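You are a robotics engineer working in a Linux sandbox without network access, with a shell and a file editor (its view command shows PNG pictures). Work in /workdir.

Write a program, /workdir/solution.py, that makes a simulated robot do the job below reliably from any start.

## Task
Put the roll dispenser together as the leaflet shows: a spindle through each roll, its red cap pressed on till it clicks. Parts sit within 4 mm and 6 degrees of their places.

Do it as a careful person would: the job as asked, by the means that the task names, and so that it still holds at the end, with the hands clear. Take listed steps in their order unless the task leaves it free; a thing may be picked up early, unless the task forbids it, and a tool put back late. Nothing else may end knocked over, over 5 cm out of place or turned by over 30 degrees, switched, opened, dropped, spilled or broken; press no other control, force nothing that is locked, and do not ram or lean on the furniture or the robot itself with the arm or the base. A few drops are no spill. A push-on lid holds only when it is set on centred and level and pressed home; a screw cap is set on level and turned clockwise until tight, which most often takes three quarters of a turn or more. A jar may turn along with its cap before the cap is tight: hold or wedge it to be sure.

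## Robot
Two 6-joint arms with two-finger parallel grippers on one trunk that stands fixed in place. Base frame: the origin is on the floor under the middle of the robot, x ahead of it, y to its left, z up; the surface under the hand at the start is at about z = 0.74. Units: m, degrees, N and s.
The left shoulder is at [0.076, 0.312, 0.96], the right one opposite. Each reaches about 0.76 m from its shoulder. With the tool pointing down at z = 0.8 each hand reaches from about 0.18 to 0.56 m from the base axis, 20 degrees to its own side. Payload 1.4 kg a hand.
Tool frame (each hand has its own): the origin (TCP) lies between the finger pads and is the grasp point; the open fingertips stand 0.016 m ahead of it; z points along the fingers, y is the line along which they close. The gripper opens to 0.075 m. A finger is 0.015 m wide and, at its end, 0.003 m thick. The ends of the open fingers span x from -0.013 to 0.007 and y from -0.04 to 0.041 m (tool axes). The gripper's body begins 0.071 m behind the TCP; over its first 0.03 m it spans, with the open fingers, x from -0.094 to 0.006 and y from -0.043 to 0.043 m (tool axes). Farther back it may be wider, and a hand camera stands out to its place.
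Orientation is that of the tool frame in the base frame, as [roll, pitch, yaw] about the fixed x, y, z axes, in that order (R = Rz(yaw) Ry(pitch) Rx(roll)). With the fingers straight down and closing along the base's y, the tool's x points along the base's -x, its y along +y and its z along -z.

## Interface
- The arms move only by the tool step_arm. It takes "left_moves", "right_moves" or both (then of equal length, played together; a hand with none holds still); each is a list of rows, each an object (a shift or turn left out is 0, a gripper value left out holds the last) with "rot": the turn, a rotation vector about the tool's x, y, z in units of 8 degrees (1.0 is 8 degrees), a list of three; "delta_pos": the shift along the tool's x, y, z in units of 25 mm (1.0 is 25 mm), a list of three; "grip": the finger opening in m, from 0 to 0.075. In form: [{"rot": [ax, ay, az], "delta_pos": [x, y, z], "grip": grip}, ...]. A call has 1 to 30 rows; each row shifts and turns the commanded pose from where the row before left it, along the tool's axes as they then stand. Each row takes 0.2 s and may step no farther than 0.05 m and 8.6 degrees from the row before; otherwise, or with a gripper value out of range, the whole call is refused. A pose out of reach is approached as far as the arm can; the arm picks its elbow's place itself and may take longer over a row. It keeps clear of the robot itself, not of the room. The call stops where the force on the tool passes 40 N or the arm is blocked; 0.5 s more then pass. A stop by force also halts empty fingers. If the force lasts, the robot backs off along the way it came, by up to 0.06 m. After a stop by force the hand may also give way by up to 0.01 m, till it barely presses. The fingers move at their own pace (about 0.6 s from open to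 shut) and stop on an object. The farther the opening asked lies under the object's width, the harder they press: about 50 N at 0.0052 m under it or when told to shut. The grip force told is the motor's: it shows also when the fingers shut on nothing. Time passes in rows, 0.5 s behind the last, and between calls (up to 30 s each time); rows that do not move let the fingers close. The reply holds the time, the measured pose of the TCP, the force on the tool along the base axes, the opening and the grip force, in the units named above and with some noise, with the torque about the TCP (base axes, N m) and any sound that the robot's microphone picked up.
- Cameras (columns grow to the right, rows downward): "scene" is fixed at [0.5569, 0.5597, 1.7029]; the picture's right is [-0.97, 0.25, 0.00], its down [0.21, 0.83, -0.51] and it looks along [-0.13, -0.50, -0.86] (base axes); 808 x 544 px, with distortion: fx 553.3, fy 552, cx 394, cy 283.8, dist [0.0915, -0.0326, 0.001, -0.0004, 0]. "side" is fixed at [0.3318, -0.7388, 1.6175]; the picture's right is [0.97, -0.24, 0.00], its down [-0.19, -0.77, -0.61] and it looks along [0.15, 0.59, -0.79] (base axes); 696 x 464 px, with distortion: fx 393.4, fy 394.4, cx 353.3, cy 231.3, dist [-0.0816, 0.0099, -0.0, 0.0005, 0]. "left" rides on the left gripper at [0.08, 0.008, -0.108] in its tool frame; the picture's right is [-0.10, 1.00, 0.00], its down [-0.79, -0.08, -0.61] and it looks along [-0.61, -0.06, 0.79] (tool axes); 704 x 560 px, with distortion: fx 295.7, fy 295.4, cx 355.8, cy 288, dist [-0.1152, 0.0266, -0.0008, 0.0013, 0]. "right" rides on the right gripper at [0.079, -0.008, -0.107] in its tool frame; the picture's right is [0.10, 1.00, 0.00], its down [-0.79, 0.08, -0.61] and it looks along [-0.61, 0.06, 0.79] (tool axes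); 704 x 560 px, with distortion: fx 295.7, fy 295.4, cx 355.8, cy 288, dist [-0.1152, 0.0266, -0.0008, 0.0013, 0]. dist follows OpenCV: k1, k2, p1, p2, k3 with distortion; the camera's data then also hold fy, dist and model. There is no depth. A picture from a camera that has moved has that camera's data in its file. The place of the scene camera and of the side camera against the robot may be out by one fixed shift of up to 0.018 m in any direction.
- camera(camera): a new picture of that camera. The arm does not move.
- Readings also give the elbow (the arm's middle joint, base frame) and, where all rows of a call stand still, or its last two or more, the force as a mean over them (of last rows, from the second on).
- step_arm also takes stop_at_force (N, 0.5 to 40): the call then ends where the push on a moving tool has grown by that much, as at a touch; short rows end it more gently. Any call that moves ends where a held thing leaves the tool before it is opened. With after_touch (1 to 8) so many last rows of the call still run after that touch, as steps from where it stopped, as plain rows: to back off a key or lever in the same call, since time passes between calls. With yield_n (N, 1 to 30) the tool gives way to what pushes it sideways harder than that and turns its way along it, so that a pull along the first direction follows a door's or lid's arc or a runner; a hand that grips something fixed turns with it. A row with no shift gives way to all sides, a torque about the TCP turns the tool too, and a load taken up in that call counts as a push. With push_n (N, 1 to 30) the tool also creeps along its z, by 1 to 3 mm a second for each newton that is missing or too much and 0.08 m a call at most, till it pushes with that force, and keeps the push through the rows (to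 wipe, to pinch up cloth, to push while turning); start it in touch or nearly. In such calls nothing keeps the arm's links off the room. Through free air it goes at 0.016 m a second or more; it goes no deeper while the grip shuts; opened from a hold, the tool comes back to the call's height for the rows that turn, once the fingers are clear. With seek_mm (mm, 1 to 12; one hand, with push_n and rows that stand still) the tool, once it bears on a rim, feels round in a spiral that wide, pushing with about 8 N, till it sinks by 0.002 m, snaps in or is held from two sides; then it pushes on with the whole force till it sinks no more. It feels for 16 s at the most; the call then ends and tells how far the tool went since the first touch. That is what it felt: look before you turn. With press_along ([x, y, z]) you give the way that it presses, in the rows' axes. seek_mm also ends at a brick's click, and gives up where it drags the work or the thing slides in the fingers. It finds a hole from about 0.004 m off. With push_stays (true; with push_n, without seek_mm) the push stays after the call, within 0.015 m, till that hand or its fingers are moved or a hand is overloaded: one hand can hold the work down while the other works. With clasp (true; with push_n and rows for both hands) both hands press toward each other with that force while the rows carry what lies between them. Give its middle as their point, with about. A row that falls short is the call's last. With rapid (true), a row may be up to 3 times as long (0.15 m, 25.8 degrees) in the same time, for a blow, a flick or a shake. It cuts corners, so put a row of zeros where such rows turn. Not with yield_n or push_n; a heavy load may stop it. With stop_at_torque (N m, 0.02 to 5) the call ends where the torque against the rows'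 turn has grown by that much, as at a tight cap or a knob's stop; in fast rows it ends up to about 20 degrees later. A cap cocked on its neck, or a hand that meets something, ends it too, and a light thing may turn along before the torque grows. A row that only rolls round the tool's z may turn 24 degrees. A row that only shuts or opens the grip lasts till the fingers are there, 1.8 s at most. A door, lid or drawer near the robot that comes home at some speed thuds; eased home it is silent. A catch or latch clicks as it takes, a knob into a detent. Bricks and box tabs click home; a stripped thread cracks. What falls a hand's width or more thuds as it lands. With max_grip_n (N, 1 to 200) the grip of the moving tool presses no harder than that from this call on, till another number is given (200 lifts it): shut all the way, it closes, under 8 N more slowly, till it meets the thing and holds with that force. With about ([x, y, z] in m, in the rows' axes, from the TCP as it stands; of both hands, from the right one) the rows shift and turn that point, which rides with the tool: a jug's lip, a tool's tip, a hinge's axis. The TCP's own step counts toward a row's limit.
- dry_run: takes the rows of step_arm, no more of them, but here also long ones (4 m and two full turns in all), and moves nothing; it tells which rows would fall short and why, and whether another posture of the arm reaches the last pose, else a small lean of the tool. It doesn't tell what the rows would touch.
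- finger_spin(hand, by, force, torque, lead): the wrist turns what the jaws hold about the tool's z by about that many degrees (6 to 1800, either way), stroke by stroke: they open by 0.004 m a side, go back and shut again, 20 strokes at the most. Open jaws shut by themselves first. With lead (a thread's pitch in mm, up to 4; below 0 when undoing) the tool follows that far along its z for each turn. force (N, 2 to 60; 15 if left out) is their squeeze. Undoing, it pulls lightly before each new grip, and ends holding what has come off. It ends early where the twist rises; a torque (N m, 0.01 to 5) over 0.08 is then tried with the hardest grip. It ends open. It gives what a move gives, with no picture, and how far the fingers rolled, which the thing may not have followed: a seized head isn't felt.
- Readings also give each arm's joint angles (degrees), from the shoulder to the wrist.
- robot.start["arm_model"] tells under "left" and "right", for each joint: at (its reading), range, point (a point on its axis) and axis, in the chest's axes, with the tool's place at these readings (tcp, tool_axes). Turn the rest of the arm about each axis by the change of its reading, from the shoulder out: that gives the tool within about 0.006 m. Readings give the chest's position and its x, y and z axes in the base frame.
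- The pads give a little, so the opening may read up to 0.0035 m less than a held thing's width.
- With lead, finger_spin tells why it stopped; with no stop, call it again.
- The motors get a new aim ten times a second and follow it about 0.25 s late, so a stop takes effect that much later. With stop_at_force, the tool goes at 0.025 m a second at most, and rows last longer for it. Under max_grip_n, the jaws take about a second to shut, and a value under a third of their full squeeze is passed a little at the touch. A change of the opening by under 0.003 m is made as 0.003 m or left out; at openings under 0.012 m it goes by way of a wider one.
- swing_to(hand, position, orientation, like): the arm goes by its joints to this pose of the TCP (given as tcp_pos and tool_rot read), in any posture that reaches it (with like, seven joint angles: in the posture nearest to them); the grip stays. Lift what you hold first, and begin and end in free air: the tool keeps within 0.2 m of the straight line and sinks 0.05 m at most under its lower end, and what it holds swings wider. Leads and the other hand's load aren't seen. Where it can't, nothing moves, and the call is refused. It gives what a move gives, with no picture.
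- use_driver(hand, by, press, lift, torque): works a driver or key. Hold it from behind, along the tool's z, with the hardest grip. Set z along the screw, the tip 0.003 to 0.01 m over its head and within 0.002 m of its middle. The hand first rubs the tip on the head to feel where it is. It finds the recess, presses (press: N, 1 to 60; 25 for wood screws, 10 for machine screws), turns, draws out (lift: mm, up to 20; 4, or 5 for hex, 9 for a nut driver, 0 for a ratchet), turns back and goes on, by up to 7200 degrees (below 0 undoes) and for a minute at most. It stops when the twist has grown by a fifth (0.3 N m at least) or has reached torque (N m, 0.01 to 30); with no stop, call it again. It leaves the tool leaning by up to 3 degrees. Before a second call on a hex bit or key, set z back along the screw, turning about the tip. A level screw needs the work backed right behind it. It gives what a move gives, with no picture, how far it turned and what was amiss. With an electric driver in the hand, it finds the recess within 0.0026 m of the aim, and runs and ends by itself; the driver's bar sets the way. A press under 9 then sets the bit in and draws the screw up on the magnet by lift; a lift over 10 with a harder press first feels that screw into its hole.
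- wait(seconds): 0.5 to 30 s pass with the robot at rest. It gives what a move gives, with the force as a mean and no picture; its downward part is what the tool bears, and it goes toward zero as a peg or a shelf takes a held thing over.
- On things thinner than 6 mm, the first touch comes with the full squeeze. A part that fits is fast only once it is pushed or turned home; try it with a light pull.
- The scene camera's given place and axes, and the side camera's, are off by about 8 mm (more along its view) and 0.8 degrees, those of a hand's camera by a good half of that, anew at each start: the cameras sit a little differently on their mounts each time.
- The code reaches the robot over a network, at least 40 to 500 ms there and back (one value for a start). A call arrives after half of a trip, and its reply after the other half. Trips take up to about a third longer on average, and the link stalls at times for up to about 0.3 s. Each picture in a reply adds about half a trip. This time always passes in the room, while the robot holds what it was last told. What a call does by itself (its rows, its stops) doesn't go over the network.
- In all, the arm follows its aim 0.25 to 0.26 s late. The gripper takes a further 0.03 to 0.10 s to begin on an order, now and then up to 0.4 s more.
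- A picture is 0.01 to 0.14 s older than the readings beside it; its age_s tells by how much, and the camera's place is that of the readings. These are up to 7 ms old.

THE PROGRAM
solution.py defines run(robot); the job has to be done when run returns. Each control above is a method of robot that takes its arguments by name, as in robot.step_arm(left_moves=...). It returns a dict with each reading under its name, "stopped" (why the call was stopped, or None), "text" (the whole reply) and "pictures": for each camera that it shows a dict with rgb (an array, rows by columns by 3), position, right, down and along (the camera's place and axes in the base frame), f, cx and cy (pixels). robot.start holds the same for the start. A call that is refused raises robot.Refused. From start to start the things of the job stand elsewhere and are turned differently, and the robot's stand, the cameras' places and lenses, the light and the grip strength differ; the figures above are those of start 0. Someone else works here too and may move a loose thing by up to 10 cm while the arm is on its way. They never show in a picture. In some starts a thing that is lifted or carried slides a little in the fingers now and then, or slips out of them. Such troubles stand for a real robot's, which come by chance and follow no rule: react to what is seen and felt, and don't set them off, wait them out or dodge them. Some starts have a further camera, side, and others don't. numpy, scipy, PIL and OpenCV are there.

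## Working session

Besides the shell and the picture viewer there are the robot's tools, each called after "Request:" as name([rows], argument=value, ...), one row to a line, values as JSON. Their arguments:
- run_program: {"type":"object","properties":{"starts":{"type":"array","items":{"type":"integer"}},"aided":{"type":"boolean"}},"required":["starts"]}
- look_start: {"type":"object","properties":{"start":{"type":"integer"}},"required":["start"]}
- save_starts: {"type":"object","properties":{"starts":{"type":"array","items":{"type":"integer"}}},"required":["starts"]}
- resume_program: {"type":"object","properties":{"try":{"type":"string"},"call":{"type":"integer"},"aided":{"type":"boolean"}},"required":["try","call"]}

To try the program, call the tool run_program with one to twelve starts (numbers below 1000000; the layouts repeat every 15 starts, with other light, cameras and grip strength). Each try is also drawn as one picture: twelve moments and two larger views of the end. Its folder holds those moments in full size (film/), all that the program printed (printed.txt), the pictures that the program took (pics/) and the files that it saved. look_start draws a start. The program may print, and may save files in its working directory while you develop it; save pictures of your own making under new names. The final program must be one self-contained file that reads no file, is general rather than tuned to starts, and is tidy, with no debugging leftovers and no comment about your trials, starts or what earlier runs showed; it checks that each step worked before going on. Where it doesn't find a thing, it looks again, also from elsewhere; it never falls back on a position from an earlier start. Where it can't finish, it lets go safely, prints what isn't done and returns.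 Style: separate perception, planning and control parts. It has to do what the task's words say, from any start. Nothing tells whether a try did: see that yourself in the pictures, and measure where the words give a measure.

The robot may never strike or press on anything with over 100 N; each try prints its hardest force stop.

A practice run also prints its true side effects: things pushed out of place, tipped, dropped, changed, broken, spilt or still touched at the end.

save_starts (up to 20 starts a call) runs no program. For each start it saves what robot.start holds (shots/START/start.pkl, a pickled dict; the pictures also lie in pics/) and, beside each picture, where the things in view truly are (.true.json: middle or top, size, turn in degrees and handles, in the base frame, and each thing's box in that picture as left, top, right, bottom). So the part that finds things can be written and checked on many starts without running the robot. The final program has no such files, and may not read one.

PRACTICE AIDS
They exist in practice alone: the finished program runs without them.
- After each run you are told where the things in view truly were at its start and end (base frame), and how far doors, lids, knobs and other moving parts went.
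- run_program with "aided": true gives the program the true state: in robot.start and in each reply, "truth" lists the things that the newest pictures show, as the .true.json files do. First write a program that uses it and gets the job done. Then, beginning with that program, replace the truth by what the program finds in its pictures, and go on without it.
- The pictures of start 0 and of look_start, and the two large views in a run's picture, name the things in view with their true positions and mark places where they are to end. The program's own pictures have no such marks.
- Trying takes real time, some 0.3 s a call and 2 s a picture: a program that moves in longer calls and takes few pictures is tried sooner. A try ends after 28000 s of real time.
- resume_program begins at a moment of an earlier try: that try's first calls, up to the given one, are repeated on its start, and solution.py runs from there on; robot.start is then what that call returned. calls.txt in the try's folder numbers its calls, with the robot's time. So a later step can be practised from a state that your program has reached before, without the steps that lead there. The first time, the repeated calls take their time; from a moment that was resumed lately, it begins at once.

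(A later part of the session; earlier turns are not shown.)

```bash
cd /workdir && cat src/h_work.py
```

```text
# ======================================================================================
# Planning: how each part is held, and where it goes
# ======================================================================================
SPINDLE_STOP, SPINDLE_HOME, SPINDLE_START, CAP_HOME, CAP_START = 0.002, 0.004, 0.258, -0.127, -0.152
BAR_SEAT = pose((0, PEG_ROW, PLATE_TOP + 0.011))
ABOVE = 0.05
# How far the fingers open where a part sits among the others on the frame.
ROLL_RELEASE, END_RELEASE, BAR_RELEASE = 0.053, 0.042, 0.026
Hold = namedtuple('Hold', 'width opening force')
HOLDS = {'frame': Hold(0.008, 0.03, 200), 'bar': Hold(0.02, 0.036, 200),
         **dict.fromkeys(ROLLS, Hold(0.044, 0.058, 20)), **dict.fromkeys(SPINDLES + CAPS, Hold(0.027, 0.044, 200))}


def end_grasps(side, table):
    """Grasps of a knob or cap in which the fingers point toward the frame but stay off its wall."""
    poses = [grasp_pose(side * along * MM, side * pitch * DEG, flip, 0.006) for along, pitch, flip, _ in table]
    return Grasps(np.array(poses), np.array(table)[:, 3])


def wall_grasps():
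    """The frame is drawn by the tooth of a wall that is nearest to its middle."""
    grasps = grasps_of([0], range(-30, 31, 10), 0.0)
    teeth = [pose((side * 0.109, -0.008, 0.04), turn(EZ * np.pi / 2)) for side in (1, -1)]
    return Grasps(np.vstack([tooth @ grasps.poses for tooth in teeth]), np.tile(grasps.costs, 2))


KNOB_GRASPS = end_grasps(1, [(125.5, 25, 0, 0), (130, 33, 1, 0.3), (124.5, 16, 0, 0.2), (128, 40, 1, 0.6),
                             (124, 6, 0, 0.5), (124.5, -5, 0, 0.9), (126.5, 33, 0, 1)])
CAP_GRASPS = end_grasps(-1, [(2, 33, 1, 0), (6, 33, 0, 0.3), (1.5, 22, 1, 0.3), (4, 40, 0, 0.6),
                             (1.5, 10, 1, 0.7), (1.5, -2, 1, 1.2), (2.5, 42, 1, 1.3)])
# The hands and grasps that fit a part, and the wider choice of grasps that serves to shift it.
FITTING = {'frame': (HANDS, wall_grasps()), 'bar': (HANDS, grasps_of((-25, 0, 25), range(-27, 28, 9), 0.012)),
           **dict.fromkeys(ROLLS, (HANDS, grasps_of(range(-30, 31, 15), range(-36, 37, 9), 0.008))),
           **dict.fromkeys(SPINDLES, (['right'], KNOB_GRASPS)), **dict.fromkeys(CAPS, (['left'], CAP_GRASPS))}
SHIFTING = {'bar': grasps_of(range(-80, 81, 20), range(-45, 46, 9), 0.009, 40),
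            **dict.fromkeys(ROLLS, grasps_of(range(-80, 81, 20), range(-45, 46, 9), 0.008)),
            **dict.fromkeys(SPINDLES, grasps_of([123], range(-36, 37, 9), 0.006, 200)),
            **dict.fromkeys(CAPS, grasps_of([0], range(-45, 46, 9), 0.006))}
# A cap on end and the bar on its side are set down aslant, so that they topple as the fingers open. The bar is
# held by its very top and pressed onto its edge, for it would roll back over a fingertip that is in between.
Tipping = namedtuple('Tipping', 'grasps tilt opening press')
CAP_TIPPING = Tipping(grasps_of([0], (-60, -55, -50, 50, 55, 60), 0.006), EY * 27 * DEG, 0.036, 0.002)
TIPPING = {'bar': Tipping(grasps_of((-25, 0, 25), range(-27, 28, 9), 0.017), EX * 61 * DEG, 0.026, 0.008),
           **dict.fromkeys(CAPS, CAP_TIPPING)}


def spindle_pose(cradle, x, knob_up, tip_up):
    """A spindle's pose in the frame's own axes, with its two ends so much above a cradle's axis."""
    slope = (knob_up - tip_up) / (KNOB_FACE + SPINDLE_HALF)
    return on_axis(cradle, x, tip_up + slope * SPINDLE_HALF) @ spun(EY * -slope)


def with_tip_moved(spindle, shift):
    """A spindle's pose, swung about its knob."""
    knob = apply(spindle, EX * KNOB_FACE)
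    return pose(knob) @ spun(np.cross(shift, EX) / (KNOB_FACE + SPINDLE_HALF)) @ pose(-knob) @ spindle


def is_upset(belief, name):
    """Whether a cap stands on end, or the bar lies on its side."""
    return name in TIPPING and belief.parent[name] is None and abs(belief.pose(name)[2, int(name == 'bar')]) > 0.75


def pick_station(belief, name):
    """Where a thing lies now; the bar can be taken a little askew, as the jaws then square it."""
    most_lean = 0 if name == 'frame' else 18 if name == 'bar' else 180 if is_upset(belief, name) else 42
    cramped = name in ROLLS and (belief.parent[name] == 'frame' or name in belief.fallen)
    opening = ROLL_RELEASE if cramped else HOLDS[name].opening
    lifts = (0,) if most_lean == 0 else (0, 3, 6, 9) if name in ROLLS else (0, 3, 6) if name == 'bar' else (0, 2, 4)
    return round_station([[levelled(belief.pose(name))]], [0], opening, (), most_lean, lifts)


def seat_station(belief, name, seat):
    """A roll or the bar is lowered onto its seat in the frame, either way round, unless it is upset."""
    places = [belief.pose('frame') @ seat @ way_round for way_round in BOTH_WAYS]
    opening, most_lean = (BAR_RELEASE, 0) if name == 'bar' else (ROLL_RELEASE, 42)
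    costs = np.full(2, np.inf if is_upset(belief, name) else 0)
    return round_station([[T, shifted(T, EZ * ABOVE)] for T in places], costs, opening, (name,), most_lean)


# A spindle's way, from home back to where it sets out: its x, and how far its tip rides above the axis.
# The tip enters the near slot high, sinks to its bottom to meet the roll's core, and rises for the far slot.
LANE_STOPS = np.array([(4, 0.5), (13, 4), (22, 5.5), (41, 5.5), (110, 3), (170, 1), (213, -1),
                       (227, -2), (239, -2.5), (239, 8.5), (258, 8.5)]) * MM
Lane = namedtuple('Lane', 'home past_far_slot in_far_slot before_far_slot deep midway '
                          'entered at_core sunk in_slot start raised')


def lane_station(belief, name, cradle):
    """The poses of that way; the knob rides high where it has to."""
    frame, rows, costs = belief.pose('frame'), [], []
    space = Space(belief, 'right', (name, 'frame', *ROLLS))
    for rise in (0, 1, 2):
        knob_ups = np.interp(LANE_STOPS[:, 0], (0.01, 0.04, 0.16), (0.001, 0.002 + 0.002 * rise, 0.002 + 0.007 * rise))
        row = [frame @ spindle_pose(cradle, x, knob_up, tip_up) for (x, tip_up), knob_up in zip(LANE_STOPS, knob_ups)]
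        rows.append(row + [shifted(row[-1], EZ * 0.035)])
        costs.append(0.3 * rise + narrowness(space.gaps(row, thing_skin(belief.shapes[name])).min()))
    return round_station(rows, costs, END_RELEASE, (name,), 30)


def cap_station(belief, name, cradle):
    stops = (CAP_HOME, 0), (CAP_START, 0), (CAP_START, 0.03)
    places = [belief.pose('frame') @ on_axis(cradle, x, up) for x, up in stops]
    return round_station([places], [0], END_RELEASE, (name, belief.seated(SPINDLES, cradle)), 30)


def plan_hook(belief, name):
    """A hand, and the two poses between which its shut fingers draw a thing nearer."""
    T, (half, radius, _) = levelled(belief.pose(name)), belief.shapes[name].high / MM
    if T[:2, 1] @ (T[:2, 3] - shoulder('left' if T[1, 3] > 0 else 'right')[:2]) < 0:
        T = T @ HALF_TURN
    alongs = (-70, 0, 70) if half > 70 else [0]
    table = lattice(alongs, radius + np.arange(8, 33, 4), (-6, -2, 2, 5), range(20, 56, 5), (0, 15, 165, 180, 195, 345))
    poses = [pose(np.array([x, y, z]) * MM) @ pose(R=turn(EX * lean * DEG) @ turn(EZ * spin * DEG) @ TOOL_DOWN)
             @ pose(EZ * -0.016) for x, y, z, lean, spin in table]
    clear = Space(belief, 'right').hand_gaps(T @ poses, 0.0, far=0.008) > 2 * MM
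    grasps = Grasps(np.array(poses)[clear], (table[:, 1] / 20 + table[:, 2] / 4 + table[:, 3] / 30)[clear])
    row = [T @ pose(EY * -way) for way in (0, 0.04, 0.075)]
    choice = choose_grasp(belief, HANDS, grasps, [Station(np.array([row]), np.zeros(1), 0.0, (name,))])
    return choice and (choice.hand, row[0] @ choice.grasp, row[-1] @ choice.grasp)


# ======================================================================================
# Planning: room to work in
# ======================================================================================
# Areas in the frame's own axes (middle, half size): under the frame, at the spindles' way in,
# along all of their lane, and where the caps are pressed on.
FOOTPRINT = (0.0, 0.0), (0.113, 0.104)
GATE = (0.143, 0.016), (0.03, 0.088)
LANE = (0.265, 0.016), (0.152, 0.088)
CAP_SIDE = (-0.185, 0.016), (0.075, 0.088)
LEANS = (-22, -11, 0, 11, 22)
Slide = namedtuple('Slide', 'cost way in_the_way')


def outside(areas, sites, points):
    """How far points stay outside the areas of a frame at one site or at many."""
    local = (points[..., :2] - sites[..., None, :2, 3]) @ sites[..., :2, :2]
    return np.min([(np.abs(local - middle) - half).max(-1) for middle, half in areas], 0)


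def inside_table(belief, points):
    low, high = belief.table_top
    return np.minimum(points[..., :2] - low, high - points[..., :2]).min(-1)


def ground_plan(belief, names):
    skins = [apply(belief.pose(name), thing_skin(belief.shapes[name])) for name in names]
    points = np.vstack([*skins, np.zeros((1, 3))])
    points = points[points[:, 2] < TABLE + 0.12]
    return points[np.unique(np.round(points[:, :2] / 0.012), axis=0, return_index=True)[1]]


def lying_about(belief, names):
    return [name for name in names if belief.knows(name) and belief.parent[name] is None]


def fixtures(belief):
    """What stays where it is: the leaflet, the rest and the spindles on it."""
    return lying_about(belief, ('leaflet', 'rest')) + belief.children('rest')


def frame_gaps(belief, sites, names):
    """How far the things stay from a frame at each of the sites."""
    return outside([FOOTPRINT], sites, ground_plan(belief, names)).min(-1)


def edge_gaps(belief, sites):
    """How far its corners stay inside the table's edge and in front of the robot's platform."""
    corners = lattice((-1, 1), (-1, 1), [0]) * (*FOOTPRINT[1], 0)
    corners = np.swapaxes(sites[..., :3, :3] @ corners.T + sites[..., :3, 3:], -1, -2)
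    return np.minimum(inside_table(belief, corners) + 0.025, corners[..., 0] - 0.165).min(-1)


def in_lanes(belief, sites, name):
    """Whether a thing lies where the spindles or the caps come in."""
    return (outside([LANE, CAP_SIDE], sites, ground_plan(belief, [name])).min(-1) < 0.015) & (name not in ROLLS)


def loose_things(belief):
    return lying_about(belief, (*ROLLS, *SPINDLES, *CAPS, 'bar'))


def rooms_along(belief, hands, rows, grasps, leans=LEANS):
    """The joints' least room along rows of poses, for each hand and grasp, at the lean that suits it best."""
    tools = np.array([[spun(EX * lean * DEG) @ grasp for grasp in grasps] for lean in leans])
    slant = 18 * DEG * (1 + tools[:, :, 2, 2])
    return np.concatenate([(belief.joints_for(hand, rows[..., None, None, :, :] @ tools)[1].min(-3) - slant).max(-2)
                           for hand in hands], -1)


def fitting_rooms(belief, name, sites):
    """The same for fitting a part: by site of the frame, by cradle that it may go to, and by hand and grasp."""
    if name in SPINDLES + CAPS:
        stops = [(x, 0.01) for x in ((CAP_HOME, CAP_START) if name in CAPS else (SPINDLE_HOME, 0.09, 0.18))]
        stops += [(SPINDLE_START + 0.01, 0.04)] * (name in SPINDLES)
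        rows = [[on_axis(cradle, x, up) for x, up in stops] for cradle in (0, 2)]
    else:
        seat = BAR_SEAT if name == 'bar' else on_axis(ROLLS.index(name))
        rows = [[seat, shifted(seat, EZ * HOVER)]]
    hands, grasps = FITTING[name]
    leans = LEANS if name in SPINDLES + CAPS else [0]
    return rooms_along(belief, hands, sites[:, None, None] @ rows, usual_grasps(grasps), leans)


def work_costs(belief, sites):
    """How near to their limits the joints come at each site of the frame, and how many parts need two grasps."""
    rooms, costs = [], np.zeros(len(sites))
    for names in (SPINDLES, CAPS, ['bar'], ROLLS[:1]):
        hands, grasps = FITTING[names[0]]
        fits = fitting_rooms(belief, names[0], sites)
        rooms.append(fits.max(2).min(1))
        for name in filter(belief.knows, names):
            picks = rooms_along(belief, hands, belief.pose(name)[None], usual_grasps(grasps))
            costs += 0.8 * ramp(np.minimum(fits, picks).max(2), 7 * DEG, 0).mean(1)
    room = np.min(rooms, 0)
    return np.where(room > DEG, costs + 4 * ramp(room, 14 * DEG, DEG) ** 2, np.inf)


def site_costs(belief, sites):
    """What speaks against doing the job at each site: the table's edge, fixtures, and the arms' reach."""
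    fixed = ground_plan(belief, fixtures(belief))
    gap, gate, lane = (outside(areas, sites, fixed).min(1) for areas in ([FOOTPRINT], [GATE, CAP_SIDE], [LANE]))
    gap = np.minimum(gap, edge_gaps(belief, sites))
    costs = 3 * ramp(gap, 0.045, 0.015) ** 2 + 3 * ramp(gate, 0.05, 0.0) ** 2 + ramp(lane, 0.025, 0.0)
    costs[(gap < 0.015) | (gate < 0)] = np.inf
    for batch in np.array_split(np.flatnonzero(np.isfinite(costs)), 10):
        costs[batch] += work_costs(belief, sites[batch])
    return costs + 0.3 * sum(in_lanes(belief, sites, name) for name in loose_things(belief))


def plan_slide(belief, site):
    """The best way to slide the frame to a site, round a corner if need be, and what has to be shifted first."""
    start = belief.pose('frame')
    short = wrap(heading(site) - heading(start))
    angles = [short] + [short - np.copysign(2 * np.pi, short)] * bool(abs(short) > 120 * DEG)
    table = lattice(*[np.arange(-3, 4) * 0.035] * 2, (0.05, 0.5, 0.95), angles)
    corners = np.c_[(start[:2, 3] + site[:2, 3]) / 2 + table[:, :2], table[:, 2] * table[:, 3]]
    ends = np.c_[np.tile(site[:2, 3], (len(table), 1)), table[:, 3]]
    states = np.concatenate([np.linspace(np.r_[start[:2, 3], 0], corners, 11), np.linspace(corners, ends, 11)[1:]])
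    ways = flat_pose(states[..., 0], states[..., 1], TABLE, heading(start) + states[..., 2])

    def judged(gaps, least):
        return (gaps < min(gaps[0, 0] - 3 * MM, least)).any(0), 2 * (ramp(gaps, 0.035, 0.01) ** 2).mean(0)
    blocked, costs = judged(np.minimum(frame_gaps(belief, ways, fixtures(belief)), edge_gaps(belief, ways)), 0.014)
    costs += np.where(blocked, np.inf, 1.5 * norm(np.diff(states, axis=0) * (1, 1, 0.1), axis=2).sum(0))
    hits = {}
    for name in loose_things(belief):
        hits[name], tight = judged(frame_gaps(belief, ways, [name]), 0.02)
        costs += np.where(hits[name], 0.7, tight)
    best = np.argmin(costs)
    return Slide(costs[best], ways[:, best], [name for name in hits if hits[name][best]])


def slide_station(slide):
    """All of a slide or, where no one grasp can follow it that far, its first part."""
    rows = [slide.way[np.linspace(last, 0, 21).round().astype(int)] for last in (20, 15, 11, 7)]
    costs = np.array([0, 3, 3.5, 4]) + (0 if np.isfinite(slide.cost) else np.inf)
    return Station(np.array(rows), costs, HOLDS['frame'].opening, ('frame', *slide.in_the_way))


def choose_site(belief):
    """Where the frame had best stand, so that one hand can work at each of its ends."""
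    now = belief.pose('frame')
    x, y, yaw = lattice(range(320, 531, 15), range(-260, 381, 20), range(-120, -59, 6)).T
    sites = np.vstack([[now], flat_pose(x * MM, y * MM, TABLE, yaw * DEG)])
    costs = site_costs(belief, sites)
    guesses = costs + 1.5 * norm(sites[:, :2, 3] - now[:2, 3], axis=1)
    guesses += 0.7 * sum(frame_gaps(belief, sites, [name]) < 0.02 for name in loose_things(belief))
    tried, best = [], (costs[0] - 0.4, now)
    for k in np.argsort(guesses):
        if guesses[k] >= best[0] or len(tried) > 15:
            break
        if all(norm(sites[k, :2, 3] - place) > 0.025 for place in tried):
            tried.append(sites[k, :2, 3])
            slide = plan_slide(belief, sites[k])
            stations = [pick_station(belief, 'frame')._replace(skip=slide.in_the_way), slide_station(slide)]
            if costs[k] + slide.cost < best[0] and choose_grasp(belief, *FITTING['frame'], stations):
                best = costs[k] + slide.cost, sites[k]
    return best[1]


def free_spots(belief, name, sites):
    """Poses of a thing on the table that are clear of the work at the frame's sites, and their room."""
    shape = belief.shapes[name]
    x, y, yaw = lattice(range(250, 581, 30), range(-600, 601, 30), range(0, 360, 30)).T
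    spots = flat_pose(x * MM, y * MM, 0, yaw * DEG) @ stance(name)
    axis = spots[:, None, :3, 3] + spots[:, None, :3, 0] * np.linspace(shape.low[0], shape.high[0], 9)[:, None]
    others = [other for other in belief.known() if other != name and belief.parent[other] not in HANDS]
    taken = cKDTree(ground_plan(belief, others)[:, :2])
    gaps = [taken.query(axis[..., :2])[0], inside_table(belief, axis) - 0.01, axis[..., 0] - 0.18]
    gaps += [outside([FOOTPRINT], site, axis) - 0.015 for site in sites]
    for area, parts in ((LANE, SPINDLES), (GATE, CAPS), (CAP_SIDE, CAPS)):
        if name not in ROLLS and any(belief.parent.get(part) != 'frame' for part in parts):
            gaps.append(outside([area], sites[-1], axis))
    gap = np.min(gaps, (0, 2)) - shape.high[1]
    return spots[gap > 0.024], gap[gap > 0.024]


def spot_station(belief, name, sites, targets=()):
    """The best free spots to which a thing can be brought, and from which it can go on to the frame.

    The frame is to stand at the last of the sites; the targets, where known, are the thing's stations there.
    """
    def linked(hands, grasps, elsewhere):
        rooms = [rooms_along(belief, hands, spots[:, None], backed(grasps, way), [0]) for way in (0, HOVER)]
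        return np.min(rooms, 0) - 5 * np.maximum(min(elsewhere.max(), 7 * DEG) - elsewhere, 0)
    now, (spots, gap) = belief.pose(name), free_spots(belief, name, sites)
    if belief.parent[name] in HANDS:
        there = linked([belief.parent[name]], upright_grasp(belief.local[name])[None], np.zeros(1))
    else:
        grasps = usual_grasps(SHIFTING[name])
        there = linked(HANDS, grasps, rooms_along(belief, HANDS, levelled(now)[None], grasps))
    hands, grasps = FITTING[name][0], usual_grasps(FITTING[name][1])
    fits = fitting_rooms(belief, name, sites[-1][None])[0].min(0)
    if targets:
        choices = [choose_grasp(belief, [hand], one_grasp(grasp), targets) for hand in hands for grasp in grasps]
        fits = np.array([(8 - choice.cost if choice else -20) * DEG for choice in choices])
    onward = linked(hands, grasps, fits)
    way = norm(spots[:, :2, 3] - now[:2, 3], axis=1)
    costs = 2 * ramp(gap, 0.06, 0.024) ** 2 + 1.5 * way + 3 * (way < 0.06) * (spots[:, :3, 0] @ now[:3, 0] > 0.9)
    costs += 2 * ramp(onward.max(1), 14 * DEG, 0) ** 2 + 10 * ramp(onward.max(1), 2 * DEG, -30 * DEG)
    order = np.argsort(costs + 12 * ramp(there.max(1), 6 * DEG, -10 * DEG))
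    yaws = np.arctan2(spots[order, 1, 0], spots[order, 0, 0]).round(2)
    best = order[sorted({*range(16), *(k for yaw in set(yaws) for k in np.flatnonzero(yaws == yaw)[:2])})]
    costs = [costs[k] + onward_cost(belief, name, spots[k], targets) for k in best]
    rows = [[spots[k], shifted(spots[k], EZ * ABOVE)] for k in best]
    lifts = (0, 4, 8, 14, 22) if belief.parent[name] in HANDS else (0,)
    return round_station(rows, costs, HOLDS[name].opening, (name,), 0 if name == 'bar' else 18, lifts)


def onward_cost(belief, name, spot, targets):
    """What it would cost to take a thing up at a spot for fitting."""
    before = belief.snapshot()
    belief.put(name, None, spot, lying(3, 2))
    choice = choose_grasp(belief, *FITTING[name], [pick_station(belief, name), *targets])
    belief.restore(before)
    return choice.cost if choice else 10


def tipping_station(belief, name):
    """Free spots at which an upset thing is set down on an edge."""
    _, tilt, opening, _ = TIPPING[name]
    spots, gaps = free_spots(belief, name, [belief.pose('frame')])
    costs = 2 * ramp(gaps, 0.07, 0.024) ** 2 + 3 * norm(spots[:, :2, 3] - belief.pose(name)[:2, 3], axis=1)
    places = np.concatenate([shifted(spots, EZ * 0.006) @ spun(way * tilt) for way in (1, -1)])
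    return Station(np.stack([places, shifted(places, EZ * ABOVE)], 1), np.tile(costs, 2), opening, (name,))
```

```bash
cd /workdir && ls runs | tail -15; cat t99.py; cat t97.py; cat t96.py; cat src/g_plan.py
```

```text
036_start164
037_start155
038_start155
039_start165
039_start166
039_start167
039_start168
039_start169
039_start170
039_start171
039_start172
039_start173
039_start174
039_start175
039_start176
from dev import *
def tr(d,what):
    f=open(d+'/log.pkl','rb'); last=None; k=-1
    while 1:
        try: n,kw,r=pickle.load(f); k+=1
        except EOFError: break
        for t in r.get('truth') or []:
            if t['name']==what and n in('camera','start'):
                c=(t['centre'],t['yaw'])
                if last is None or norm(np.subtract(c[0],last[0][0]))>.0025: print(d,k,c,'last seen at',last and last[1])
                last=(c,k)
for d in sys.argv[2:]: tr(d,sys.argv[1])
# margins of first detection: t97.py part nparts victims
from dev import *
part,parts=int(sys.argv[1]),int(sys.argv[2]); victims=sys.argv[3].split(',')
def head(d,n):
    f=open(d+'/log.pkl','rb'); L=[]
    try:
        for _ in range(n): L.append(pickle.load(f))
    except EOFError: pass
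    return L
dirs={}
for d in sorted(glob.glob('runs/0*_start*')):
    if d[5:8]>='015' and os.path.exists(d+'/log.pkl') and os.path.exists(d+'/pre3.pkl'):
        L=head(d,1)
        if L[0][2]['time']<1: dirs[d.split('start')[1]]=d
if len(sys.argv)>4: dirs={k:v for k,v in dirs.items() if k in sys.argv[4].split(',')}
last=[]; init=Sweep.__init__
def rec(self,*a): init(self,*a); last[:]=[self]
Sweep.__init__=rec
for s,d in list(dirs.items())[part::parts]:
    L=head(d,17); st=L[0][2]; B,E=fresh(st); TR=[t for t in st.get('truth',[]) if 'centre' in t]
    looks=[(c,st['pictures'][c],st) for c in ('scene','side','left','right') if c in st['pictures']]
    looks+=[(kw.get('camera'),r['pictures'][kw['camera']] if n=='camera' else None,r) for n,kw,r in L[1:]]
    res={v:'' for v in victims}; 
    for cam,p,r in looks:
        for h in HANDS if "left_width" in r else (): B.set_reading(h,read_pose(r,h)); B.opening[h]=r[h+"_width"]
        if p is None: continue
        last[:]=[]; E.see(cam,p,read_pose(r,cam) if cam in HANDS and "left_width" in r else None)
        for v in victims:
            if not last: res[v]+=' '; continue
            snap=B.snapshot(); votes=dict(B.mouth_votes); ref=B.pose(v) if B.knows(v) else None
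            for n in [v]+(list(SPINDLES) if v=='rest' else []): B.forget(n)
            ok=E.search(v,last[0],'camera '+cam); mark='.'
            if ok:
                T=B.pose(v); mark=cam[0].upper() if cam!='side' else 'D'
                c=[t for t in TR if v in KIND.get(t['name'],[])]
                if ref is not None:
                    per=180 if v in ROLLS+CAPS+('bar',) else 360
                    if norm((T-ref)[:2,3])>.02 or abs(wrap((heading(T)-heading(ref))/DEG,per))>(25 if v in CAPS else 8): mark='!'
            res[v]+=mark; B.restore(snap); B.mouth_votes=votes
    print(s,' | '.join('%s %s %d'%(v,res[v],sum(c not in '. !' for c in res[v])) for v in victims),'MISSING' if not all(map(B.knows,THINGS)) else '',[n for n in THINGS if not B.knows(n)] or '',flush=True)
from dev import *
run=sys.argv[1]; d=glob.glob(f'runs/{run}*')[0]; L=load_log(d+'/log.pkl'); ims=[]
for call in map(int,sys.argv[2].split(',')):
    name,kw,r=L[call]; cam=kw['camera']; p=r['pictures'][cam]
    B,E=load_state(f'{d}/pre{call}.pkl'); best=[]
    tp=E.try_place
    def try_place(thing,T,view,camera):
        if thing=='rest':
            B.put(thing,None,T,lying(8,5)); F=E.fitter(thing,view,camera,E.whole_shape(thing)); s=F.fit(*E.around(thing,camera),E.floor(thing))
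            if s:
                pts,col=F.shape.patches[1]; px=view.project(apply(s.pose,pts))
                print(call,'m%.2f c%.2f ends%.2f'%(s.matched,s.coloured,s.ends),round(heading(B.pose(camera)@s.pose)/DEG),view.suits(px,col),view.shows(px)*1); best.append((s.evidence,s,F,view))
        return tp(thing,T,view,camera)
    E.try_place=try_place; E.see(cam,p,None,())
    _,s,F,v=max(best,key=lambda e:e[0]); z=2; im=cv2.resize(p['rgb'][:,:,::-1],None,fx=z,fy=z,interpolation=cv2.INTER_CUBIC)
    u=v.project(apply(s.pose,F.visible(s.pose).point))
    for a in u[v.shows(u)]: cv2.circle(im,tuple(((a+.5)*z*16-8).astype(int).tolist()),10,(255,0,255),-1,shift=4)
    c=(u.mean(0)*z).astype(int); x0=np.clip(c[0]-380,0,im.shape[1]-760); y0=np.clip(c[1]-280,0,im.shape[0]-560); ims.append(im[y0:y0+560,x0:x0+760])
while len(ims)%2: ims.append(ims[0]*0)
cv2.imwrite('v/a.png',np.vstack([np.hstack(ims[k:k+2]) for k in range(0,len(ims),2)]))
# ======================================================================================
# Planning: clearance and ways through the air
# ======================================================================================
FAR = 0.03
HAND_BALLS = ((-0.044, 0, -0.08), (0.06, 0, -0.11))


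@functools.lru_cache(maxsize=None)
def hand_skin():
    """Points on the shut hand, the way that each goes as it opens, and the margin that each keeps."""
    shape = gripper_shape(20)
    fine, coarse = shape.skin(5 * MM), shape.skin(16 * MM)
    points = np.vstack([fine[fine[:, 2] > -0.025], coarse[coarse[:, 2] <= -0.025]])
    points = np.vstack([points[shape.distance(points) > -1 * MM], WRIST_IN_TOOL])
    way = np.outer(np.sign(points[:, 1]) * (points[:, 2] > -0.06), EY / 2)
    return points - 0.02 * way, way, np.r_[0.007 * ramp(-points[:-1, 2], 0.0, 0.07), 0.055]


@functools.lru_cache(maxsize=None)
def thing_skin(shape):
    return shape.skin(0.016 if min(shape.high - shape.low) > 0.05 else 0.01)


class Space:
    """The table, the known things and the other arm at each of the given postures, as obstacles for one hand."""

    def __init__(self, belief, hand, skip=(), postures=()):
        self.belief, self.hand, other = belief, hand, OTHER[hand]
        solids = [(belief.shapes[name], belief.pose(name), 0.015 if name == 'leaflet' else 0.0)
                  for name in belief.known() if name not in skip and belief.parent[name] != hand]
        solids.append((mount_shape(), np.eye(4), 0.0))
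        solids += [(belief.gripper(other), belief.tool_at(other, q), 0.008) for q in postures]
        self.arm = np.reshape([belief.balls(other, q) for q in postures], (-1, 3))
        self.hands = np.reshape([apply(belief.tool_at(other, q), HAND_BALLS) for q in postures], (-1, 3))
        self.solids = [(shape, inverse(T), margin) for shape, T, margin in solids]
        boxes = np.array([apply(T, lattice(*zip(s.low - margin, s.high + margin))) for s, T, margin in solids])
        self.lows, self.highs = boxes.min(1), boxes.max(1)

    def gaps(self, poses, points, margins=0.0, table=1.0, far=FAR):
        """For each pose, how far its points stay from everything (far at most); table scales the height."""
        poses = np.reshape(poses, (-1, 4, 4))
        world = poses[:, :3, :3] @ points.T + poses[:, :3, 3:]
        margins = np.broadcast_to(margins, len(points))
        gaps = np.minimum((world[:, 2] - TABLE - margins).min(1) * table, far)
        low, high = world - margins - far, world + margins + far
        overlap = (low.min((0, 2)) < self.highs) & (high.max((0, 2)) > self.lows)
        for k in np.flatnonzero(overlap.all(1)):
            shape, back, margin = self.solids[k]
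            near = ((low < self.highs[k, :, None]) & (high > self.lows[k, :, None])).all(1) & (gaps[:, None] > 0)
            which, point = np.nonzero(near)
            if len(which):
                distances = shape.distance(apply(back, world[which, :, point]))
                np.minimum.at(gaps, which, distances - margins[point] - margin)
        for centre in self.arm:
            if norm(np.clip(centre, low.min((0, 2)), high.max((0, 2))) - centre) < ARM_RADIUS:
                gaps = np.minimum(gaps, (norm(world - centre[:, None], axis=1) - margins).min(1) - ARM_RADIUS - 0.01)
        return gaps

    def hand_gaps(self, tools, opening, table=1.0, far=FAR):
        points, way, margins = hand_skin()
        return self.gaps(tools, points + opening * way, margins, table, far)

    def moving_gaps(self, joints, opening):
        """The same at these joint angles, for the hand, what it holds, and its arm against the other one."""
        belief, load = self.belief, self.belief.load(self.hand)
        tools = np.array([belief.tool_at(self.hand, q) for q in joints])
        gaps = self.hand_gaps(tools, opening)
        if load:
            gaps = np.minimum(gaps, self.gaps(tools @ belief.local[load], thing_skin(belief.shapes[load])))
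        arms = np.array([belief.balls(self.hand, q) for q in joints])
        apart = norm(arms[:, :, None] - np.vstack([self.arm, self.hands]), axis=3).min((1, 2), initial=1.0)
        return np.minimum(gaps, apart - 2 * ARM_RADIUS - 0.01)


def joint_line(a, b, step=4 * DEG):
    return np.linspace(a, b, int(np.abs((b - a) * (1.3, 1.3, 1, 1, 1, 0.7)).max() / step) + 2)[1:]


def plan_way(belief, hand, goal, opening):
    """Joint angles to go through toward the goal, over the things; None if there is no clear way."""
    space, start = Space(belief, hand, postures=[belief.joints(OTHER[hand])]), belief.joints(hand)

    def raised(q, angle):
        q = q + np.array([0, -1.2, 0.2, 1, 0, 0]) * angle * DEG
        q[3] = min(q[3], JOINT_HIGH[3] - 3 * DEG + belief.local[f'joints {hand}'][3])
        return q
    ends, best = space.moving_gaps([start, goal], opening), (-np.inf, None)
    if ends[1] < min(ends[0], 0):
        return None
    for up, down in sorted(itertools.product((0, 3, 6, 10, 16, 26), repeat=2), key=sum):
        corners = [start] + [raised(q, angle) for q, angle in ((start, up), (goal, down)) if angle] + [goal]
        way = np.vstack([joint_line(a, b) for a, b in zip(corners, corners[1:])])
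        steps = np.arange(len(way))
        needed = np.minimum(np.minimum(ends[0] + 2 * MM * steps, ends[1] + 2 * MM * steps[::-1]) - 3 * MM, 0.025)
        found = space.moving_gaps(way, opening)
        if (found >= needed).all():
            return corners[1:]
        if (found >= np.minimum(needed, 0.008)).all() and (found - needed).min() > best[0]:
            best = (found - needed).min(), corners[1:]
    return best[1]


def plan_view(belief, hands, targets, rays, distances, postures=()):
    """A hand and a pose of its tool from which its camera sees the targets, the first along one of the rays."""
    rolls = np.array([turn(EZ * roll * DEG) for roll in range(0, 360, 20)])
    aims = np.array([facing(unit((u, v, 1))).T for u, v in ((0, -0.5), (0, -0.25), (0.5, -0.45), (-0.5, -0.45))])
    turns = np.array([facing(ray) for ray in rays])[:, None, None] @ rolls[:, None] @ aims
    turns = turns.reshape(len(rays), -1, 3, 3)
    cameras = np.tile(np.eye(4), (len(distances), *turns.shape[:2], 1, 1))
    cameras[..., :3, :3] = turns
    cameras[..., :3, 3] = targets[0] - np.multiply.outer(distances, rays)[:, :, None]
    cameras = cameras.reshape(-1, 4, 4)
    points = (targets - cameras[:, None, :3, 3]) @ cameras[:, :3, :3]
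    u, v = np.abs(points[..., 0] / points[..., 2]), points[..., 1] / points[..., 2]
    hidden = (points[..., 2] < 0.05) | (u > 1.05) | (v < -0.9) | (v > np.maximum(u - 0.5, -0.2))
    entries = []
    for hand in hands:
        tools = cameras @ inverse(belief.local[f'camera {hand}'])
        q, room = belief.joints_for(hand, tools)
        costs = 6 * hidden.mean(1) + 2 * ramp(room, 12 * DEG, 2 * DEG) + 0.5 * norm(q - belief.joints(hand), axis=1)
        space = Space(belief, hand, postures=postures)
        for k in [k for k in np.argsort(costs) if room[k] > 2 * DEG][:600]:
            if space.moving_gaps([q[k]], OPEN)[0] > 0.025:
                entries.append((costs[k], hand, tools[k]))
                break
    return min(entries, key=lambda entry: entry[0])[1:] if entries else None


def facing(ray):
    """A rotation that turns z into the ray."""
    side = unit(np.cross(ray, EX if abs(ray[0]) < 0.8 else EY))
    return np.c_[side, np.cross(ray, side), ray]


def downward(azimuths, tilts):
    """Rays that slant down by these tilts from the vertical, toward these azimuths."""
    return np.array([turn(EZ * azimuth) @ turn(EY * -tilt * DEG) @ -EZ for azimuth in azimuths for tilt in tilts])


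# ======================================================================================
# Planning: grasps
# ======================================================================================
def grasp_pose(along, pitch, flip, depth):
    """The tool in the frame of a long thing that it takes from above; the pitch leans it toward +x."""
    R = turn(EY * pitch) @ turn(EZ * np.pi * flip) @ TOOL_DOWN
    return pose(EX * along - R[:, 2] * depth, R)


def backed(tool, distance):
    """The tool drawn back along its fingers."""
    return tool @ pose(EZ * -distance)


HOVER = 0.065
# One end of a transfer: its choices, each a row of poses of the thing (the first is where the fingers
# close or open), what each choice costs, the fingers' opening, and what may be touched.
Station = namedtuple('Station', 'places costs opening skip')
Grasps = namedtuple('Grasps', 'poses costs')
Choice = namedtuple('Choice', 'cost hand grasp picks')


def tools_at(station, grasps):
    """Tool poses by grasp, choice and step; the last two steps lead away along the fingers."""
    tools = station.places @ np.reshape(grasps, (-1, 1, 1, 4, 4))
    return np.concatenate([tools, backed(tools[:, :, :1], 0.03), backed(tools[:, :, :1], HOVER)], 2)


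def reach_costs(belief, hand, tools, leeway):
    """What speaks against each row of poses: joints near their limits, and above all a stretched arm."""
    q, room = belief.joints_for(hand, tools)
    room, bend = room.min(-1) + leeway * 2.5 * DEG, q[..., 2].min(-1) - ELBOW_KINK
    costs = 2 * ramp(room, 10 * DEG, 2 * DEG) ** 2 + 3 * ramp(bend, 38 * DEG, 14 * DEG) ** 2
    return np.where(room > 2 * DEG, costs, np.inf)


def cheapest(space, station, tools, costs, limit, leeway):
    """The cost and number of the station's best choice, with its clearance counted in."""
    best, order = (np.inf, None), np.argsort(costs)
    for batch in np.split(order, range(6, len(order), 6)):
        batch = batch[costs[batch] < min(limit, best[0] - 0.5)]
        if not len(batch):
            break
        gaps = space.hand_gaps(tools[batch, 0], station.opening, 2.5, 0.008) + leeway * 2 * MM
        for k, gap in sorted(zip(batch, gaps), key=lambda entry: costs[entry[0]] + narrowness(entry[1])):
            if costs[k] + narrowness(gap) < min(limit, best[0]):
                gap = min(gap, space.hand_gaps(tools[k, 1:], station.opening, 2.5, 0.008).min() + leeway * 2 * MM)
                best = min(best, (costs[k] + narrowness(gap), k), key=lambda entry: entry[0])
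    return best


def narrowness(gap):
    return 3 * ramp(gap, 6.5 * MM, 1.5 * MM) ** 2 if gap > 1.5 * MM else np.inf


def choose_grasp(belief, hands, grasps, stations, leeway=False, enough=8):
    """The hand, the grasp and the choice at each station that cost the least together, or None.

    With leeway, the margins that a first plan keeps may be used up.
    """
    entries, best = [], Choice(np.inf, None, None, None)
    tools = [tools_at(station, grasps.poses) for station in stations]
    for hand in hands:
        costs = [station.costs + reach_costs(belief, hand, T, leeway) for station, T in zip(stations, tools)]
        spaces = [Space(belief, hand, station.skip) for station in stations]
        bounds = grasps.costs + sum(c.min(1) for c in costs)
        entries += [(bounds[g], g, hand, costs, spaces) for g in np.flatnonzero(np.isfinite(bounds))]
    for total, g, hand, costs, spaces in sorted(entries, key=lambda entry: entry[0])[:80]:
        enough -= best.hand is not None
        if total >= best.cost - 0.1 or enough < 0:
            break
        picks = []
        for station, T, c, space in zip(stations, tools, costs, spaces):
            if total < best.cost:
                total -= c[g].min()
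                cost, k = cheapest(space, station, T[g], c[g], best.cost - total, leeway)
                total, picks = total + cost, picks + [k]
        if total < best.cost:
            best = Choice(total, hand, grasps.poses[g], picks)
    return best if best.hand else None


def any_grasp(belief, hands, grasps, stations):
    """The same, with leeway where there is no grasp without it."""
    return choose_grasp(belief, hands, grasps, stations) or choose_grasp(belief, hands, grasps, stations, leeway=True)


def one_grasp(grasp):
    return Grasps(grasp[None], np.zeros(1))


def keep_grasp(belief, hand, grasp, stations):
    return choose_grasp(belief, [hand], one_grasp(grasp), stations, leeway=True)


def grasps_of(alongs, pitches, depth, along_unit=30):
    """All grasps at these places (mm) and pitches (degrees); those in the middle and upright cost least."""
    table = lattice(alongs, pitches, (0, 1))
    poses = np.array([grasp_pose(along * MM, pitch * DEG, flip, depth) for along, pitch, flip in table])
    return Grasps(poses, (table[:, 0] / along_unit) ** 2 + (table[:, 1] / 30) ** 2)


def usual_grasps(grasps):
    """The cheapest grasp of each orientation."""
    poses = grasps.poses[np.argsort(grasps.costs)]
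    return poses[np.sort(np.unique(poses[:, :3, :3].round(3) + 0.0, axis=0, return_index=True)[1])]


def round_station(rows, costs, opening, skip, most_lean, lifts=(0,)):
    """Any of these rows of poses, with the hand leaning sideways by up to so many degrees, if need be a little high."""
    table = lattice(range(len(rows)), np.linspace(-1, 1, 2 * (most_lean // 6) + 1) * most_lean, lifts)
    places = [shifted(np.array(rows[int(k)]) @ spun(EX * lean * DEG), EZ * lift * MM) for k, lean, lift in table]
    extra = 2 * (table[:, 1] / max(most_lean, 1)) ** 2 + (table[:, 2] / 4) ** 2
    return Station(np.array(places), np.array(costs)[table[:, 0].astype(int)] + extra, opening, skip)


def upright_grasp(local):
    """The tool as seen from the round thing in it, rolled about the thing's axis till it stands above."""
    grasp = inverse(local)
    return spun(EX * -np.arctan2(grasp[1, 2], -grasp[2, 2])) @ grasp
```

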